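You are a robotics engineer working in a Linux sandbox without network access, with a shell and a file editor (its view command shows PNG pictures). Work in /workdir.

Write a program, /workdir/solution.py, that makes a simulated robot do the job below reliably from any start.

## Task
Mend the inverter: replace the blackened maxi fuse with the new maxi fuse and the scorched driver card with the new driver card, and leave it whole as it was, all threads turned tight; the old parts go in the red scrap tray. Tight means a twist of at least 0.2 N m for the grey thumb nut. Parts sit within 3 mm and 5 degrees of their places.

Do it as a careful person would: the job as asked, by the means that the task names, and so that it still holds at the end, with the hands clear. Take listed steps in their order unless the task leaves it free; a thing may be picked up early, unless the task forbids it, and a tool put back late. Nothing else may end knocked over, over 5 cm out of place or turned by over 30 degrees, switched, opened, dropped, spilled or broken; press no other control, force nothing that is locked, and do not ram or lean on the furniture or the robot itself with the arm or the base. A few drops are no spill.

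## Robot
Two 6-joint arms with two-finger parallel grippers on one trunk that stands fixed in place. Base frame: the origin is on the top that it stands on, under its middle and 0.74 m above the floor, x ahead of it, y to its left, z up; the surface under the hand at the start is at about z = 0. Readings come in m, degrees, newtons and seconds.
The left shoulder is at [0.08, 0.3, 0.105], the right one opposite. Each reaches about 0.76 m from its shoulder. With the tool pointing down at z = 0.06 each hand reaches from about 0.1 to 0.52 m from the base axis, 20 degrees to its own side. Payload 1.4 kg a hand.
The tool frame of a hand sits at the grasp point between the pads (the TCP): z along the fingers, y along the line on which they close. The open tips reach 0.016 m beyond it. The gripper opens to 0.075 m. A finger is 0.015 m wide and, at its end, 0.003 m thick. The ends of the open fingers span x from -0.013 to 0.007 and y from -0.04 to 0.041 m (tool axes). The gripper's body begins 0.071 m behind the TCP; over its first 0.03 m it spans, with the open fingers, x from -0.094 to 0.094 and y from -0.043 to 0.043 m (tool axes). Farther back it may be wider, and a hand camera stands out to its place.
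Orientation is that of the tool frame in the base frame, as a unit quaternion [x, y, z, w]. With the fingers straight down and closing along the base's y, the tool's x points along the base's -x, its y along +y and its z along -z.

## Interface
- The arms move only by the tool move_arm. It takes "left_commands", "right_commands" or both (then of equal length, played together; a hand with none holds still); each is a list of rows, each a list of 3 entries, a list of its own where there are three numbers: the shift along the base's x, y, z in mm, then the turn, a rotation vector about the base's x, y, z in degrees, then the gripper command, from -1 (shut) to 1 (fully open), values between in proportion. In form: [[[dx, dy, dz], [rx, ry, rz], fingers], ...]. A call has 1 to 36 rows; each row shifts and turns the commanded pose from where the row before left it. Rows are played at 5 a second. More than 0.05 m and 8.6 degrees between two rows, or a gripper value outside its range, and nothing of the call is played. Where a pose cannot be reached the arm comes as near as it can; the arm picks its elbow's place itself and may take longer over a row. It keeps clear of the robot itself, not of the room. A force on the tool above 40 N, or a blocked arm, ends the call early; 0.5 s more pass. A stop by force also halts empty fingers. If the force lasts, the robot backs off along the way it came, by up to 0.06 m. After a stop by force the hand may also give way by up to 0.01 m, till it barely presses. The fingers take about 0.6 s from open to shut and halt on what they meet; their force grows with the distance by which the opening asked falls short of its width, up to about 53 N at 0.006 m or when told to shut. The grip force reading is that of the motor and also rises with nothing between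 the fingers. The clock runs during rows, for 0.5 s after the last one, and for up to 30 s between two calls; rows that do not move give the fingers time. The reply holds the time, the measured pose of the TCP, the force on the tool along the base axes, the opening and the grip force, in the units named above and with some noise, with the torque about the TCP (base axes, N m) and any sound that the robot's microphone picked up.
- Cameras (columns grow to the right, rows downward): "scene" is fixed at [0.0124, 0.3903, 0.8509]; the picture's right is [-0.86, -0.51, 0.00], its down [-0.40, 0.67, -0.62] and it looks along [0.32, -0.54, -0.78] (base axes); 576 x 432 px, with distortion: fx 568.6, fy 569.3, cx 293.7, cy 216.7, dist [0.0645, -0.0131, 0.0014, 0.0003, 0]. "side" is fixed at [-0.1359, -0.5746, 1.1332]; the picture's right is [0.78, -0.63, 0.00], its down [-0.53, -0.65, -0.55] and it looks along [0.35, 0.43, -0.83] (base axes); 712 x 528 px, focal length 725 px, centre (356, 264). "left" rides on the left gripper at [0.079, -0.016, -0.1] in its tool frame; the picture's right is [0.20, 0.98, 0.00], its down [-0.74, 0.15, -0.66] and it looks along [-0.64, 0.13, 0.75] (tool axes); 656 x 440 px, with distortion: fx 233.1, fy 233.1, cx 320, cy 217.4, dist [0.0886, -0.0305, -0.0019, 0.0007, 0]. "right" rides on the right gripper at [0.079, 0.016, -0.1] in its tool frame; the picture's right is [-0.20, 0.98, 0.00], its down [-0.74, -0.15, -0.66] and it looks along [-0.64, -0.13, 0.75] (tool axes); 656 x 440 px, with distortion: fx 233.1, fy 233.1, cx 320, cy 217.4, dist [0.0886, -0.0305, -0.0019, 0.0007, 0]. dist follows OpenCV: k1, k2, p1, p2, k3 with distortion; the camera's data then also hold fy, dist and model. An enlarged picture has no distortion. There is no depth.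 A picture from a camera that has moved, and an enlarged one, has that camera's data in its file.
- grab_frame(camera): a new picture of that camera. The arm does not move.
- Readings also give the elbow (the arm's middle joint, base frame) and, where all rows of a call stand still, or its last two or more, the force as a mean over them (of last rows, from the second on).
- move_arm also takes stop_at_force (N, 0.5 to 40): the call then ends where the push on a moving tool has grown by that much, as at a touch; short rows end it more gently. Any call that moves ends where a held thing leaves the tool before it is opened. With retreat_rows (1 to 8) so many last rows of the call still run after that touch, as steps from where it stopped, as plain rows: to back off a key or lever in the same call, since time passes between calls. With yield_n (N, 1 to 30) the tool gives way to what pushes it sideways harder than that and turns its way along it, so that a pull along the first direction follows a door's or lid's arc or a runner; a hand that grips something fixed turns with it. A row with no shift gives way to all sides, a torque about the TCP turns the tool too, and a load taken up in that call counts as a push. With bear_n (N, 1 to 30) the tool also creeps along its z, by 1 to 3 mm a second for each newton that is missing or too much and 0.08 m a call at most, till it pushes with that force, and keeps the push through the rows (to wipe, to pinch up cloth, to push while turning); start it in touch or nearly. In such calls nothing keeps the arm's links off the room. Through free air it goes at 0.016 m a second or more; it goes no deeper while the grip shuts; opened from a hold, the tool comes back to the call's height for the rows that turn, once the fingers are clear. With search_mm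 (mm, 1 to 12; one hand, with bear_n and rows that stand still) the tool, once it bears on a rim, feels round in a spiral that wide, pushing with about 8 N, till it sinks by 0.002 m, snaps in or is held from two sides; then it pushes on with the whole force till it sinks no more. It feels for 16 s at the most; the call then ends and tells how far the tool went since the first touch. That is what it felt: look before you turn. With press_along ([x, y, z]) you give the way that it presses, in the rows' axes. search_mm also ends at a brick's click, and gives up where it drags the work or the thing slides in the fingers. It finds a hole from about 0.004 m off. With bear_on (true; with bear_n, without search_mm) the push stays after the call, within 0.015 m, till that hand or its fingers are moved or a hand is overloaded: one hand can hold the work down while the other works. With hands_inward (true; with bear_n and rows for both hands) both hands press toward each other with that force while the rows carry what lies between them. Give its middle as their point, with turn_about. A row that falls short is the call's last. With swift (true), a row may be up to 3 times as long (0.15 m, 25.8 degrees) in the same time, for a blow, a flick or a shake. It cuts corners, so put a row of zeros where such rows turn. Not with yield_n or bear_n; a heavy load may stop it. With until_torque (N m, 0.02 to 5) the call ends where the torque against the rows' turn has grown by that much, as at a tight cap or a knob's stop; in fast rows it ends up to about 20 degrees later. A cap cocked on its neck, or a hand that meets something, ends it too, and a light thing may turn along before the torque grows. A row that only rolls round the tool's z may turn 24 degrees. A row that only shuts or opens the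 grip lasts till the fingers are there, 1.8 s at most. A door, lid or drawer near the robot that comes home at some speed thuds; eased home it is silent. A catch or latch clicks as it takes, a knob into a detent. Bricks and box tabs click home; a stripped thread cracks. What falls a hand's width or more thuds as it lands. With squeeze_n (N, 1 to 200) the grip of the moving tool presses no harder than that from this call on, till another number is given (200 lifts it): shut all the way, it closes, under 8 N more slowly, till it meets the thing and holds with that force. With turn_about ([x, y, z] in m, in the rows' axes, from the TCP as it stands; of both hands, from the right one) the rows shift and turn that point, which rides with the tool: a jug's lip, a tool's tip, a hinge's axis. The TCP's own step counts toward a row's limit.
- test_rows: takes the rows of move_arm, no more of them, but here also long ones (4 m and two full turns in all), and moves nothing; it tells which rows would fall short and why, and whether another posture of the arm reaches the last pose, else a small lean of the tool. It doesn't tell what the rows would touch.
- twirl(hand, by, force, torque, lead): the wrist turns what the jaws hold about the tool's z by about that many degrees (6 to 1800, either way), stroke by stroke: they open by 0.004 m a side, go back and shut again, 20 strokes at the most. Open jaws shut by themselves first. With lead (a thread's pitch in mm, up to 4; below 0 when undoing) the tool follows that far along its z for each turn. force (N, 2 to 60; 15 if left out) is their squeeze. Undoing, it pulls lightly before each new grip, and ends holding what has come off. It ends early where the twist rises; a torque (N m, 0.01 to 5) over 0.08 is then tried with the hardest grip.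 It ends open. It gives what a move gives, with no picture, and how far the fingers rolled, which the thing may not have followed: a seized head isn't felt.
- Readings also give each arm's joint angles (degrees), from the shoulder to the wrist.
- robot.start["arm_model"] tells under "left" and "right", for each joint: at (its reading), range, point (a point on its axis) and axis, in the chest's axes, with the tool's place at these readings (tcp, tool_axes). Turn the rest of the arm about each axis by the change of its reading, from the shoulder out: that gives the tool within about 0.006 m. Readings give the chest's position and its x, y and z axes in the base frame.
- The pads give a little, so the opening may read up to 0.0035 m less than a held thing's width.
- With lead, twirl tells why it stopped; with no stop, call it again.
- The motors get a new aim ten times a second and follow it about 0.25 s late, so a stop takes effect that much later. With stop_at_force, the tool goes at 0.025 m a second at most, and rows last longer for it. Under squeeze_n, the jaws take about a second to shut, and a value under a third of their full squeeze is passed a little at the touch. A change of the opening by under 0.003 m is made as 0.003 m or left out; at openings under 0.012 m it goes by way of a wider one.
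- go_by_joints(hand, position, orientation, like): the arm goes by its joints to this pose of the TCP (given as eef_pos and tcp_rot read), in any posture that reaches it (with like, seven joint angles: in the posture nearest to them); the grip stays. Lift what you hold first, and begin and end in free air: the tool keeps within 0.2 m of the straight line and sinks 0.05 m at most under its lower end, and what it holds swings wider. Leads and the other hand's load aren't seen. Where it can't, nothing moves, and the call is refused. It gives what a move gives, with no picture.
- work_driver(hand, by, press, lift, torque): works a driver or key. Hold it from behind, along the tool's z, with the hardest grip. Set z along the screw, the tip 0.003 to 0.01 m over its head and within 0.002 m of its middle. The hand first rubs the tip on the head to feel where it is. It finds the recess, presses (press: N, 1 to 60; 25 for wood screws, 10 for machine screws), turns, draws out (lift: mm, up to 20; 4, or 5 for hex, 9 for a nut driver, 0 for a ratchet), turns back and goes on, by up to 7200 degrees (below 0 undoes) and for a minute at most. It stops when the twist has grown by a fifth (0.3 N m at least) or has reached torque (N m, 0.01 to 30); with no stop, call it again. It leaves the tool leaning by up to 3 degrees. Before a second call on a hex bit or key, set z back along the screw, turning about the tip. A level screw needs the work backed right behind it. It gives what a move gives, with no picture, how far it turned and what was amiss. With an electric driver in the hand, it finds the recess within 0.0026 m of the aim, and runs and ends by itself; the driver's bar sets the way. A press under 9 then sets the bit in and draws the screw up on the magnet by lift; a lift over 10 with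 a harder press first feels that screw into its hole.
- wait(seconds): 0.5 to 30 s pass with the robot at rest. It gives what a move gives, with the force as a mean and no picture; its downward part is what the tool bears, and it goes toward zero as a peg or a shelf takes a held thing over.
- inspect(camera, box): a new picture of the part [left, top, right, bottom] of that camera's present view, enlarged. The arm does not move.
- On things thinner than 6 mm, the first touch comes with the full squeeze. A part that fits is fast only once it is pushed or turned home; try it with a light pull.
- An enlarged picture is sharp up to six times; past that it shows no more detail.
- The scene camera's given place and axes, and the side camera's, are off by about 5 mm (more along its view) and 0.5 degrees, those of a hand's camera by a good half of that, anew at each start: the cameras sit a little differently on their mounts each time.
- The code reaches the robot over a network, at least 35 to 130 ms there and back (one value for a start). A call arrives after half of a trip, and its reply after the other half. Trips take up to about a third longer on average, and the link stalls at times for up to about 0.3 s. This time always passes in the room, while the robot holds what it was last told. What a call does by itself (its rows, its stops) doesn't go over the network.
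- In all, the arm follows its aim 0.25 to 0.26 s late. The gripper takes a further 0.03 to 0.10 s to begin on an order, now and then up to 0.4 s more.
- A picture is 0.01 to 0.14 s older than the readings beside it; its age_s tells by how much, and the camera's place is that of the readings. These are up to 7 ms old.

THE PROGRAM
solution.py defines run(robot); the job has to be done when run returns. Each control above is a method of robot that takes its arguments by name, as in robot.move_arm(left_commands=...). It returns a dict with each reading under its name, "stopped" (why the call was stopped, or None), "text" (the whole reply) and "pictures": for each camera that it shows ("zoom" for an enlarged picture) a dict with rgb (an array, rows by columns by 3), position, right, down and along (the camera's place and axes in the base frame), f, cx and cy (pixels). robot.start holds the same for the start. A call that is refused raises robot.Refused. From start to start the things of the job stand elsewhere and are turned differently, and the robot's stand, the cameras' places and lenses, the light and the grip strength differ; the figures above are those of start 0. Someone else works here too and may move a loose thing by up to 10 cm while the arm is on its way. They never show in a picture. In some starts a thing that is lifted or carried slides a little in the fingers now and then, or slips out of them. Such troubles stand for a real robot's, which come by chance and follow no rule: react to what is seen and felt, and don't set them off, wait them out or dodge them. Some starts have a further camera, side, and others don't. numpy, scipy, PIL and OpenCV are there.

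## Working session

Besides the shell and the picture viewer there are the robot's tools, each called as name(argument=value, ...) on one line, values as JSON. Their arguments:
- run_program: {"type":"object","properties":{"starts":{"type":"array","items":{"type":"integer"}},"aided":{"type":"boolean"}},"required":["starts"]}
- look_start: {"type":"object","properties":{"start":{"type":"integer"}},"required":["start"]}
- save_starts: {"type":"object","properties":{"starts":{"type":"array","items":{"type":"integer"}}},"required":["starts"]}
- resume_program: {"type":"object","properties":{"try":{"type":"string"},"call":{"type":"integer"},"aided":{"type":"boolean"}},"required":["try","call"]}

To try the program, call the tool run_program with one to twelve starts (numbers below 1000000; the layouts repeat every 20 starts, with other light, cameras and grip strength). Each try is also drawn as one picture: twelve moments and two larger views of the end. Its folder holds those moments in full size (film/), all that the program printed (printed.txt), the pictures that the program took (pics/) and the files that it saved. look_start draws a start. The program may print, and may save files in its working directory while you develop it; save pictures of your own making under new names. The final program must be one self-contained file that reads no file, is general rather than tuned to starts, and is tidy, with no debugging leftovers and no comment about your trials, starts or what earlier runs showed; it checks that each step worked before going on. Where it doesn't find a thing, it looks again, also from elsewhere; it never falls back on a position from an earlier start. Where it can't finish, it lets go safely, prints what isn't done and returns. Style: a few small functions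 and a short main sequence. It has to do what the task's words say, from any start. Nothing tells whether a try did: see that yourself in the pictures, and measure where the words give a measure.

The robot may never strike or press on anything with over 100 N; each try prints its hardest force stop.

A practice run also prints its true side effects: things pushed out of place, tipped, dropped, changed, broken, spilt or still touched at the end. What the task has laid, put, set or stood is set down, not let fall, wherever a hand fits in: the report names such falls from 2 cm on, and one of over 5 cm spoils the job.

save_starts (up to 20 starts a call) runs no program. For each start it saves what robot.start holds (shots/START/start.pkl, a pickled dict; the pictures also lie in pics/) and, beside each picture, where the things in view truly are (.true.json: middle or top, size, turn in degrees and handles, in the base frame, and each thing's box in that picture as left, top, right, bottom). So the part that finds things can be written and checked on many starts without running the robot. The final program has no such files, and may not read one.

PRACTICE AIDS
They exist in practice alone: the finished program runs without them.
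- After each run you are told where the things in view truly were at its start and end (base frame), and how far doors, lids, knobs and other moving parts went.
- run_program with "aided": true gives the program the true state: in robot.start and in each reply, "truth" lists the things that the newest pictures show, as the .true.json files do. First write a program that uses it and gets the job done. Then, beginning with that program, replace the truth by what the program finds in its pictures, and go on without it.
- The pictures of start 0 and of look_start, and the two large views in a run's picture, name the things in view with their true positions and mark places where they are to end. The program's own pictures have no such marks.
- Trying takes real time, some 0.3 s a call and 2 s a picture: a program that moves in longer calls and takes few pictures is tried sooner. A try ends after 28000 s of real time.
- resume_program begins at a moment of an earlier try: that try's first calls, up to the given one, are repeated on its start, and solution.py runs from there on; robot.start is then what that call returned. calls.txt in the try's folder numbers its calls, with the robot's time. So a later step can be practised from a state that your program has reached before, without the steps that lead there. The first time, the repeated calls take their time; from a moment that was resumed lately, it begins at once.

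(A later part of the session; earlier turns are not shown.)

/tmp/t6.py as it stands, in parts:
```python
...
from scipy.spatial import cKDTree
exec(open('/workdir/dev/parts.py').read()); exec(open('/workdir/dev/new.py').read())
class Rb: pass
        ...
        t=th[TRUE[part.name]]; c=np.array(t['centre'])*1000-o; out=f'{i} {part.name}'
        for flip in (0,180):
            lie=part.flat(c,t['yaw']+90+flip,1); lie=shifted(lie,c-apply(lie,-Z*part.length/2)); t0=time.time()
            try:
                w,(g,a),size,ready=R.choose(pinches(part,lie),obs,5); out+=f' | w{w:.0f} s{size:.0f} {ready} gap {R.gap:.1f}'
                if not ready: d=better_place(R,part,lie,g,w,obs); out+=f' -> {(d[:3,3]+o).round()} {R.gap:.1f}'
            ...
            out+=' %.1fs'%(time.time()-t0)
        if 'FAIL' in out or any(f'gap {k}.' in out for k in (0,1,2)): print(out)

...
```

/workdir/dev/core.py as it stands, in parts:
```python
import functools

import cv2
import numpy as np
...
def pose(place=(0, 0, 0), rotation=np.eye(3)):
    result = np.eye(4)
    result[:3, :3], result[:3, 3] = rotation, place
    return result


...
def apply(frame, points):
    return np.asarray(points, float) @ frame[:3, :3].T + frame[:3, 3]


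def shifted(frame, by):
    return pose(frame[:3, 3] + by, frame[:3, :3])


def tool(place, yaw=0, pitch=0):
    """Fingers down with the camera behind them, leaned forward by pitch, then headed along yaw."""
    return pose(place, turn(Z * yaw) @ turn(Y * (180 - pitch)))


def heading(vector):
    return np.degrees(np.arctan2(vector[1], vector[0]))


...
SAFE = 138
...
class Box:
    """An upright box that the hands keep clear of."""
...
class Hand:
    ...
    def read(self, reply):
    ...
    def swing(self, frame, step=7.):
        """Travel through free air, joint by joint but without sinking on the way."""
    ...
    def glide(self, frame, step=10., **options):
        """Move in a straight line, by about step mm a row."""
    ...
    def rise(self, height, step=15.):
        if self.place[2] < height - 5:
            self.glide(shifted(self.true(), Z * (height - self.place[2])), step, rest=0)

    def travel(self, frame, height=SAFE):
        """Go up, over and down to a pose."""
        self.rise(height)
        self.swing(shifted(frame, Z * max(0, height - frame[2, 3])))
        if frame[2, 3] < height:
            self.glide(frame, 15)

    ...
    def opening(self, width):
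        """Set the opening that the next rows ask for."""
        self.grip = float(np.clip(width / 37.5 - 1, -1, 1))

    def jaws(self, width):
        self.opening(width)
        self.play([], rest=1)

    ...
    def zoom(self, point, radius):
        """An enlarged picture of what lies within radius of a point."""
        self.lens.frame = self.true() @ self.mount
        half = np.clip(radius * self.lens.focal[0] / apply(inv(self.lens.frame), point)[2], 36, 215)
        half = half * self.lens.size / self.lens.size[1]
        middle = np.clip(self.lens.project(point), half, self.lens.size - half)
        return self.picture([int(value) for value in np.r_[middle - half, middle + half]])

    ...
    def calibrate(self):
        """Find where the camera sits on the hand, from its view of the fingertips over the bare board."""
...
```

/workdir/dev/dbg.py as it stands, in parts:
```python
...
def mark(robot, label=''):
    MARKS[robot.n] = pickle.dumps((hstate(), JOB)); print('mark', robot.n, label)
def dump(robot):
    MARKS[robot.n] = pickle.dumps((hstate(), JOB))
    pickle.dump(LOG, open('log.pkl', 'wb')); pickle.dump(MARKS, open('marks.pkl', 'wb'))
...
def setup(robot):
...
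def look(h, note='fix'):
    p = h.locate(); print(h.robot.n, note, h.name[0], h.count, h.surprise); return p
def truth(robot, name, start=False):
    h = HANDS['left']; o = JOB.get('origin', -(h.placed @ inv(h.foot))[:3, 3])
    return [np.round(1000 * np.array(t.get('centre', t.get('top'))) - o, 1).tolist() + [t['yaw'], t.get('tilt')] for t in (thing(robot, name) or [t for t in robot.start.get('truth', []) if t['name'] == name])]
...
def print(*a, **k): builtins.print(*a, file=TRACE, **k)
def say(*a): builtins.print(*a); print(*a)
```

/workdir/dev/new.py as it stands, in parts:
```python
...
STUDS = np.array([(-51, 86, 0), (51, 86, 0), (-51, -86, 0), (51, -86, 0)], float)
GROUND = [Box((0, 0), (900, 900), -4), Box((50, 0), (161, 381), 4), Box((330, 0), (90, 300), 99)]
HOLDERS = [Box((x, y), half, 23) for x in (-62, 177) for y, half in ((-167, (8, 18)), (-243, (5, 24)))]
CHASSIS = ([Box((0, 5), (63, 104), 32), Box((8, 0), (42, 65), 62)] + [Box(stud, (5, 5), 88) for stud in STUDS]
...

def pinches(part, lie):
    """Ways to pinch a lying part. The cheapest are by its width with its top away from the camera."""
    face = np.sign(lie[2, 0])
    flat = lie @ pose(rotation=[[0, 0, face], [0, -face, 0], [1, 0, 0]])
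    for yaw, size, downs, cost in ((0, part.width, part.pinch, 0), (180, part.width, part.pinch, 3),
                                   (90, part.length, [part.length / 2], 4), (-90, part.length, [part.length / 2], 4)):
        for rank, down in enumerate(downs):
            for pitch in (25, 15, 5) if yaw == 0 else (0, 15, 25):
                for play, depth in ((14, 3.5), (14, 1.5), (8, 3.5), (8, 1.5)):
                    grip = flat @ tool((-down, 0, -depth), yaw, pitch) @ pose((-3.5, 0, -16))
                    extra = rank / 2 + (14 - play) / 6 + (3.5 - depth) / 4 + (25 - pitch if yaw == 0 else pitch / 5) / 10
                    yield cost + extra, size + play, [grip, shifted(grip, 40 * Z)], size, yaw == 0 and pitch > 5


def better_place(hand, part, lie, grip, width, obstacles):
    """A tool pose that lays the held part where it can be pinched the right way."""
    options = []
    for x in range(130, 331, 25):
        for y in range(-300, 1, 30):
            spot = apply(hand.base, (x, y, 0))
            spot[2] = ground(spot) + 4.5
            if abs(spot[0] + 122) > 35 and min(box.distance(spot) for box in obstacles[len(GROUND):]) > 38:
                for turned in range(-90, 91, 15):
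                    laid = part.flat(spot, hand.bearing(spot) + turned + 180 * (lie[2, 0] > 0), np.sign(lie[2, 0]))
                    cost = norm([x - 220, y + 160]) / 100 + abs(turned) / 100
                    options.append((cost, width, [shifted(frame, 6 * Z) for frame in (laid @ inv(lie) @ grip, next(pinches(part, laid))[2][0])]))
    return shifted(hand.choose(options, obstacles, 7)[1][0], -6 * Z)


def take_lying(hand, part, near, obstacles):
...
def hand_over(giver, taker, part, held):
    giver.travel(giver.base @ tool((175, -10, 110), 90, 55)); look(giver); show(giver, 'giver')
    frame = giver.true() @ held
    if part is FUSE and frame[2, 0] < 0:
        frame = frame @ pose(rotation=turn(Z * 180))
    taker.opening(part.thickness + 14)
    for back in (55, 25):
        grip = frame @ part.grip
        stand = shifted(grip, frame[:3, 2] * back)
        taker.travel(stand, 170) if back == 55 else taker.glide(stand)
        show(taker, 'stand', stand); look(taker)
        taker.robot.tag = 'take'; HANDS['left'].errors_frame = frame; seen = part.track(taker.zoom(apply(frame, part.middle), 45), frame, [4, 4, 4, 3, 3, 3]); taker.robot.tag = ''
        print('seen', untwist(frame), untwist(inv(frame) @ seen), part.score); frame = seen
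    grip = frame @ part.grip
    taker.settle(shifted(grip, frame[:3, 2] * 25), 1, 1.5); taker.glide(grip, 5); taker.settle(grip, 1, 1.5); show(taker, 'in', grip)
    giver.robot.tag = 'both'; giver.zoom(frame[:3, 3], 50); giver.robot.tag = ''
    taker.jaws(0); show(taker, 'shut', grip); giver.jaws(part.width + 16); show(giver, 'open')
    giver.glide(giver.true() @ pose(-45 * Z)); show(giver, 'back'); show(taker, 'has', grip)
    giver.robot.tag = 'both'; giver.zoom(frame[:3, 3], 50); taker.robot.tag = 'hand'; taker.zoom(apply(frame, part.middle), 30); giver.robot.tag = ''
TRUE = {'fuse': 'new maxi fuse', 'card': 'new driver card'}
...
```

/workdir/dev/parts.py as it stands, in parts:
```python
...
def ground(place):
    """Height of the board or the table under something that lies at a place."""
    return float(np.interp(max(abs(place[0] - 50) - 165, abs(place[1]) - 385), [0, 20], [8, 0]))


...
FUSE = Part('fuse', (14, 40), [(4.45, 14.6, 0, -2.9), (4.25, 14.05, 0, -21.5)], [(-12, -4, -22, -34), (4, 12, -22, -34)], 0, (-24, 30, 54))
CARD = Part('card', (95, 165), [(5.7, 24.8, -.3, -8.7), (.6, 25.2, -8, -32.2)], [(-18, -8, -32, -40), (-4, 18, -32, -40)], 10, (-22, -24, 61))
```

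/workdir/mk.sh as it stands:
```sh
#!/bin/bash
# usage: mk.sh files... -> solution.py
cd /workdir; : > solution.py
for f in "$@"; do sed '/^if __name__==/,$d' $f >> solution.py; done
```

```bash
cd /workdir && export PYTHONPATH=$PYTHONPATH:/workdir/dev; python3 - <<'E'
s=open('dev/new.py').read()
old=s[s.index("def pinches"):s.index("def better_place")]
s=s.replace(old,'''def pinches(part, lie):
    """Ways to pinch a lying part. The cheapest are by its width with its top away from the camera."""
    for yaw, size, downs, cost in ((0, part.width, part.pinch, 0), (180, part.width, part.pinch, 0),
                                   (90, part.length, [part.length / 2], 1.5), (-90, part.length, [part.length / 2], 1.5)):
        for (rank, down), pitch, play, depth in itertools.product(enumerate(downs), (25, 12, 0, -10, -17, -25, -33), (14, 8), (3.5, 1.5)):
            tip = apply(lie, -Z * down)
            tip[2] = max(apply(lie, -Z * (down if size == part.width else part.length))[2] - depth, ground(tip) + .3)
            grip = tool(tip, heading(lie[:3, 2]) + yaw, pitch) @ pose((-3.5, 0, -16))
            ready = yaw == 0 and pitch == 25
            extra = rank / 2 + (14 - play) / 8 + (3.5 - depth) / 4 + (0 if ready else 1.5 + abs(pitch) / 50)
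            yield cost + extra, size + play, [grip, shifted(grip, 40 * Z)], size, ready


''')
s=s.replace("GROUND = [Box((0, 0), (900, 900), -4), Box((50, 0), (161, 381), 4),","GROUND = [Box((0, 0), (900, 900), -7), Box((50, 0), (162, 382), 2),")
s=s.replace("[Box((x, y), half, 23) for x in (-62, 177) for y, half in ((-167, (8, 18)), (-243, (5, 24)))]","[Box((x, y), half, 22) for x in (-62, 177) for y, half in ((-165, (9, 19)), (-240, (5, 25)))]")
s=s.replace("giver.travel(giver.base @ tool((175, -10, 110), 90, 55))","giver.travel(giver.base @ tool((175, -50, 110), 100, 55))")
open('dev/new.py','w').write(s)
s=open('dev/core.py').read().replace("import functools\n","import functools\nimport itertools\n"); open('dev/core.py','w').write(s)
s=open('/tmp/t6.py').read(); s=s[:s.index("res=[]")].replace("for flip in (0,180)","for flip in (0,)").replace("if 'FAIL' in out or any(f'gap {k}.' in out for k in (0,1,2)): print(out)","print(out,end='\\n' if part is CARD else '   ')").replace("out+=f' | w","out+=f' p{np.degrees(np.arcsin(-g[2,0])):.0f} w"); open('/tmp/t6.py','w').write(s)
E
python3 /tmp/t6.py
cat > dev/e12.py <<'E'

def run(robot):
    robot, L, R = setup(robot)
    try:
        for h in (R, L):
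            h.swing(h.base @ tool((300, -380 * h.side, 130), -50 * h.side)); print('cal', h.calibrate(), h.cal); h.opening(75)
            h.swing(h.base @ tool((330, -250 * h.side, 150), 10 * h.side)); look(h)
        t = truth(robot, 'red scrap tray')[0]
        obs = GROUND + HOLDERS + [Box((0, 5), (63, 104), 97), Box(t[:3], (65, 45), 33, t[3])]
        for k, part in enumerate((FUSE, CARD)):
            p = np.array(truth(robot, TRUE[part.name])[0][:3]); mark(robot, part.name)
            held = take_lying(R, part, p, obs); JOB['held'] = held; mark(robot, 'picked')
            hand_over(R, L, part, held); mark(robot, 'handed')
            R.swing(R.base @ tool((250, -250, 140), 10))
            f = tool((-30, 170 + 70 * k, 8 + part.length + 3), -90, 12)
            L.travel(shifted(f, 15 * Z)); look(L); robot.tag = 'hand'; L.zoom(L.place - 15 * Z, 30); robot.tag = ''; L.glide(f); L.jaws(40); L.rise(SAFE)
    except Exception:
        import traceback; say(traceback.format_exc()[-600:])
    finally: dump(robot)
E
./mk.sh dev/core.py dev/parts.py dev/dbg.py dev/new.py dev/e12.py
```

```text
0 fuse p0 w43 s29 False gap 5.0 -> [154. -92.  17.] 7.0 0.1s   0 card p-25 w64 s50 False gap 4.2 -> [ 154. -102.   18.] 7.0 0.3s
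1 fuse p-10 w43 s29 False gap 3.4 -> [155. -89.  16.] 7.0 0.3s   1 card p0 w54 s40 False gap 5.0 -> [150. -92.  16.] 7.0 0.2s
2 fuse p12 w43 s29 False gap 5.0 -> [ 255. -210.   25.] 7.0 0.2s   2 card p25 w64 s50 True gap 5.0 0.0s
3 fuse p0 w43 s29 False gap 5.0 -> [ 256. -159.   19.] 7.0 0.2s   3 card p0 w64 s50 False gap 5.0 -> [ 264. -143.   20.] 7.0 0.2s
4 fuse p25 w43 s29 True gap 5.0 0.0s   4 card p0 w64 s50 False gap 5.0 -> [ 264. -202.   26.] 7.0 0.1s
5 fuse p25 w43 s29 True gap 5.0 0.0s   5 card p25 w64 s50 True gap 5.0 0.0s
6 fuse p0 w43 s29 False gap 5.0 -> [ 248. -205.   25.] 7.0 0.1s   6 card p0 w64 s50 False gap 5.0 -> [ 259. -213.   26.] 7.0 0.1s
7 fuse p25 w43 s29 True gap 5.0 0.0s   7 card p12 w64 s50 False gap 5.0 -> [ 163. -152.   19.] 7.0 0.1s
8 fuse p0 w43 s29 False gap 4.5 -> [ 247. -176.   25.] 7.0 0.1s   8 card p12 w64 s50 False gap 5.0 -> [ 236. -216.   27.] 7.0 0.1s
9 fuse p-25 w48 s34 False gap 5.0 -> [ 270. -203.   22.] 7.0 0.3s   9 card p25 w64 s50 True gap 5.0 0.0s
10 fuse p12 w48 s34 False gap 5.0 -> [152. -96.  17.] 7.0 0.3s   10 card p0 w64 s50 False gap 4.4 -> [160. -79.  18.] 7.0 0.1s
11 fuse p0 w48 s34 False gap 5.0 -> [149. -94.  17.] 7.0 0.2s   11 card p0 w64 s50 False gap 5.0 -> [160. -79.  18.] 7.0 0.1s
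12 fuse p25 w43 s29 True gap 4.6 0.0s   12 card p25 w64 s50 True gap 5.0 0.0s
13 fuse p-10 w43 s29 False gap 5.0 -> [ 144. -123.   16.] 7.0 0.1s   13 card p-25 w64 s50 False gap 5.0 -> [ 154. -120.   16.] 7.0 0.1s
14 fuse p25 w43 s29 True gap 5.0 0.0s   14 card p0 w64 s50 False gap 5.0 -> [ 265. -174.   26.] 7.0 0.1s
15 fuse p25 w43 s29 True gap 5.0 0.0s   15 card p25 w64 s50 True gap 5.0 0.0s
16 fuse p0 w43 s29 False gap 5.0 -> [154. -92.  17.] 7.0 0.1s   16 card p25 w64 s50 True gap 5.0 0.0s
17 fuse p-10 w43 s29 False gap 5.0 -> [155. -89.  16.] 7.0 0.1s   17 card p0 w64 s50 False gap 5.0 -> [ 160. -150.   18.] 7.0 0.1s
18 fuse p25 w43 s29 True gap 5.0 0.0s   18 card p25 w58 s50 True gap 3.8 0.0s
19 fuse p12 w43 s29 False gap 5.0 -> [ 278. -265.   25.] 7.0 0.1s   19 card p-17 w64 s50 False gap 5.0 -> [ 280. -270.   25.] 7.0 0.1s
```

run_program(starts=[22,25,31], aided=true)

```text
start 22: the program ran to its end; ended at 127 s after 105 calls; force stops 3, the hardest at 41 N; side effects: inv fuse is still touched; picture: runs/016_start22/film.png
truly, at the start (base frame, m): inverter guard middle [0.325, 0.1, 0.069], turned -90.0 degrees; inverter cover middle [0.325, 0.1, 0.067], turned -90.0 degrees; new maxi fuse middle [0.232, -0.064, 0.013], turned -56.0 degrees; new driver card middle [0.258, -0.218, 0.012], turned 12.0 degrees; grey thumb nut middle [0.274, 0.186, 0.088], turned -90.0 degrees; grey thumb nut middle [0.376, 0.186, 0.088], turned -90.0 degrees; grey thumb nut middle [0.273, 0.014, 0.088], turned -90.0 degrees; grey thumb nut middle [0.376, 0.014, 0.088], turned -90.0 degrees; inv scrap top [0.381, -0.074, 0.012], turned -88.0 degrees; inverter chassis middle [0.325, 0.106, 0.048], turned -90.0 degrees; repair kit board middle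 [0.375, 0.1, 0.011], turned -90.0 degrees; red scrap tray middle [0.381, -0.074, 0.021], turned -88.0 degrees; inverter leaflet middle [0.643, 0.1, 0.133], turned -90.0 degrees
truly, at the end (base frame, m): inverter guard middle [0.326, 0.101, 0.069], turned -90.0 degrees; inverter cover middle [0.326, 0.101, 0.067], turned -90.0 degrees; new maxi fuse middle [0.281, -0.215, 0.059], turned 59.0 degrees; new driver card middle [0.24, -0.231, 0.012], turned 12.0 degrees; grey thumb nut middle [0.274, 0.187, 0.088], turned -90.0 degrees; grey thumb nut middle [0.377, 0.187, 0.088], turned -90.0 degrees; grey thumb nut middle [0.274, 0.014, 0.088], turned -91.0 degrees; grey thumb nut middle [0.377, 0.014, 0.088], turned -90.0 degrees; inv scrap top [0.381, -0.074, 0.012], turned -88.0 degrees; red scrap tray middle [0.381, -0.074, 0.021], turned -88.0 degrees; inverter chassis middle [0.326, 0.107, 0.048], turned -90.0 degrees; repair kit board middle [0.375, 0.1, 0.011], turned -90.0 degrees; inverter leaflet middle [0.643, 0.1, 0.133], turned -90.0 degrees
Traceback (most recent call last):
  File "solution.py", line 914, in run
    held = take_lying(R, part, p, obs); JOB['held'] = held; mark(robot, 'picked')
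  File "solution.py", line 873, in take_lying
    print('held', untwist(inv(frame) @ seen), part.score)
                          ~~~~~~~~~~~^~~~~~
ValueError: matmul: Input operand 1 does not have enough dimensions (has 0, gufunc core with signature (n?,k),(k,m?)->(n?,m?) requires 1)

start 25: the program ran to its end; ended at 194 s after 154 calls; force stops 1, the hardest at 42 N; side effects: none; picture: runs/016_start25/film.png
truly, at the start (base frame, m): inverter guard middle [0.325, 0.05, 0.069], turned -90.0 degrees; inverter cover middle [0.325, 0.05, 0.067], turned -90.0 degrees; new maxi fuse middle [0.123, -0.098, 0.005], turned 88.0 degrees; new driver card middle [0.234, -0.247, 0.012], turned 167.0 degrees; grey thumb nut middle [0.274, 0.136, 0.088], turned -90.0 degrees; grey thumb nut middle [0.376, 0.136, 0.088], turned -90.0 degrees; grey thumb nut middle [0.273, -0.036, 0.088], turned -90.0 degrees; grey thumb nut middle [0.376, -0.036, 0.088], turned -90.0 degrees; inv scrap top [0.357, -0.165, 0.012], turned -90.0 degrees; red scrap tray middle [0.357, -0.165, 0.021], turned -90.0 degrees; inverter chassis middle [0.325, 0.056, 0.048], turned -90.0 degrees; repair kit board middle [0.375, 0.05, 0.011], turned -90.0 degrees; inverter leaflet middle [0.643, 0.05, 0.133], turned -90.0 degrees
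truly, at the end (base frame, m): inverter guard middle [0.325, 0.05, 0.069], turned -90.0 degrees; inverter cover middle [0.325, 0.05, 0.067], turned -90.0 degrees; new maxi fuse middle [0.202, -0.073, 0.02], turned 175.0 degrees; new driver card middle [0.284, 0.294, 0.012], turned -90.0 degrees; grey thumb nut middle [0.274, 0.137, 0.088], turned -90.0 degrees; grey thumb nut middle [0.377, 0.136, 0.088], turned -90.0 degrees; grey thumb nut middle [0.273, -0.036, 0.088], turned -90.0 degrees; grey thumb nut middle [0.376, -0.037, 0.088], turned -90.0 degrees; inv scrap top [0.357, -0.165, 0.012], turned -90.0 degrees; red scrap tray middle [0.357, -0.165, 0.021], turned -90.0 degrees; inverter chassis middle [0.325, 0.057, 0.048], turned -90.0 degrees; repair kit board middle [0.375, 0.05, 0.011], turned -90.0 degrees; inverter leaflet middle [0.643, 0.05, 0.133], turned -90.0 degrees

start 31: the program ran to its end; ended at 77 s after 67 calls; force stops 0; side effects: inv fuse is still touched; picture: runs/016_start31/film.png
truly, at the start (base frame, m): inverter guard middle [0.325, 0.05, 0.069], turned -90.0 degrees; inverter cover middle [0.325, 0.05, 0.067], turned -90.0 degrees; new maxi fuse middle [0.292, -0.115, 0.013], turned -19.0 degrees; new driver card middle [0.232, -0.176, 0.013], turned -116.0 degrees; grey thumb nut middle [0.274, 0.136, 0.088], turned -90.0 degrees; grey thumb nut middle [0.376, 0.136, 0.088], turned -90.0 degrees; grey thumb nut middle [0.274, -0.036, 0.088], turned -90.0 degrees; grey thumb nut middle [0.376, -0.036, 0.088], turned -90.0 degrees; inv scrap top [0.408, -0.125, 0.012], turned 22.0 degrees; red scrap tray middle [0.408, -0.125, 0.021], turned 22.0 degrees; inverter chassis middle [0.325, 0.056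, 0.048], turned -90.0 degrees; repair kit board middle [0.375, 0.05, 0.011], turned -90.0 degrees; inverter leaflet middle [0.643, 0.05, 0.133], turned -90.0 degrees
truly, at the end (base frame, m): inverter guard middle [0.325, 0.05, 0.069], turned -90.0 degrees; inverter cover middle [0.325, 0.05, 0.067], turned -90.0 degrees; new maxi fuse middle [0.174, -0.037, 0.097], turned -170.0 degrees; new driver card middle [0.232, -0.176, 0.013], turned -116.0 degrees; grey thumb nut middle [0.274, 0.137, 0.088], turned -90.0 degrees; grey thumb nut middle [0.377, 0.137, 0.088], turned -90.0 degrees; grey thumb nut middle [0.274, -0.036, 0.088], turned -90.0 degrees; grey thumb nut middle [0.377, -0.036, 0.088], turned -90.0 degrees; inv scrap top [0.408, -0.125, 0.012], turned 22.0 degrees; inverter chassis middle [0.325, 0.057, 0.048], turned -90.0 degrees; repair kit board middle [0.375, 0.05, 0.011], turned -90.0 degrees; red scrap tray middle [0.408, -0.125, 0.021], turned 22.0 degrees
Traceback (most recent call last):
  File "solution.py", line 915, in run
    hand_over(R, L, part, held); mark(robot, 'handed')
    ~~~~~~~~~^^^^^^^^^^^^^^^^^^
  File "solution.py", line 893, in hand_over
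    print('seen', untwist(frame), untwist(inv(frame) @ seen), part.score); frame = seen
                                          ~~~~~~~~~~~^~~~~~
ValueError: matmul: Input operand 1 does not have enough dimensions (has 0, gufunc core with signature (n?,k),(k,m?)->(n?,m?) requires 1)
```

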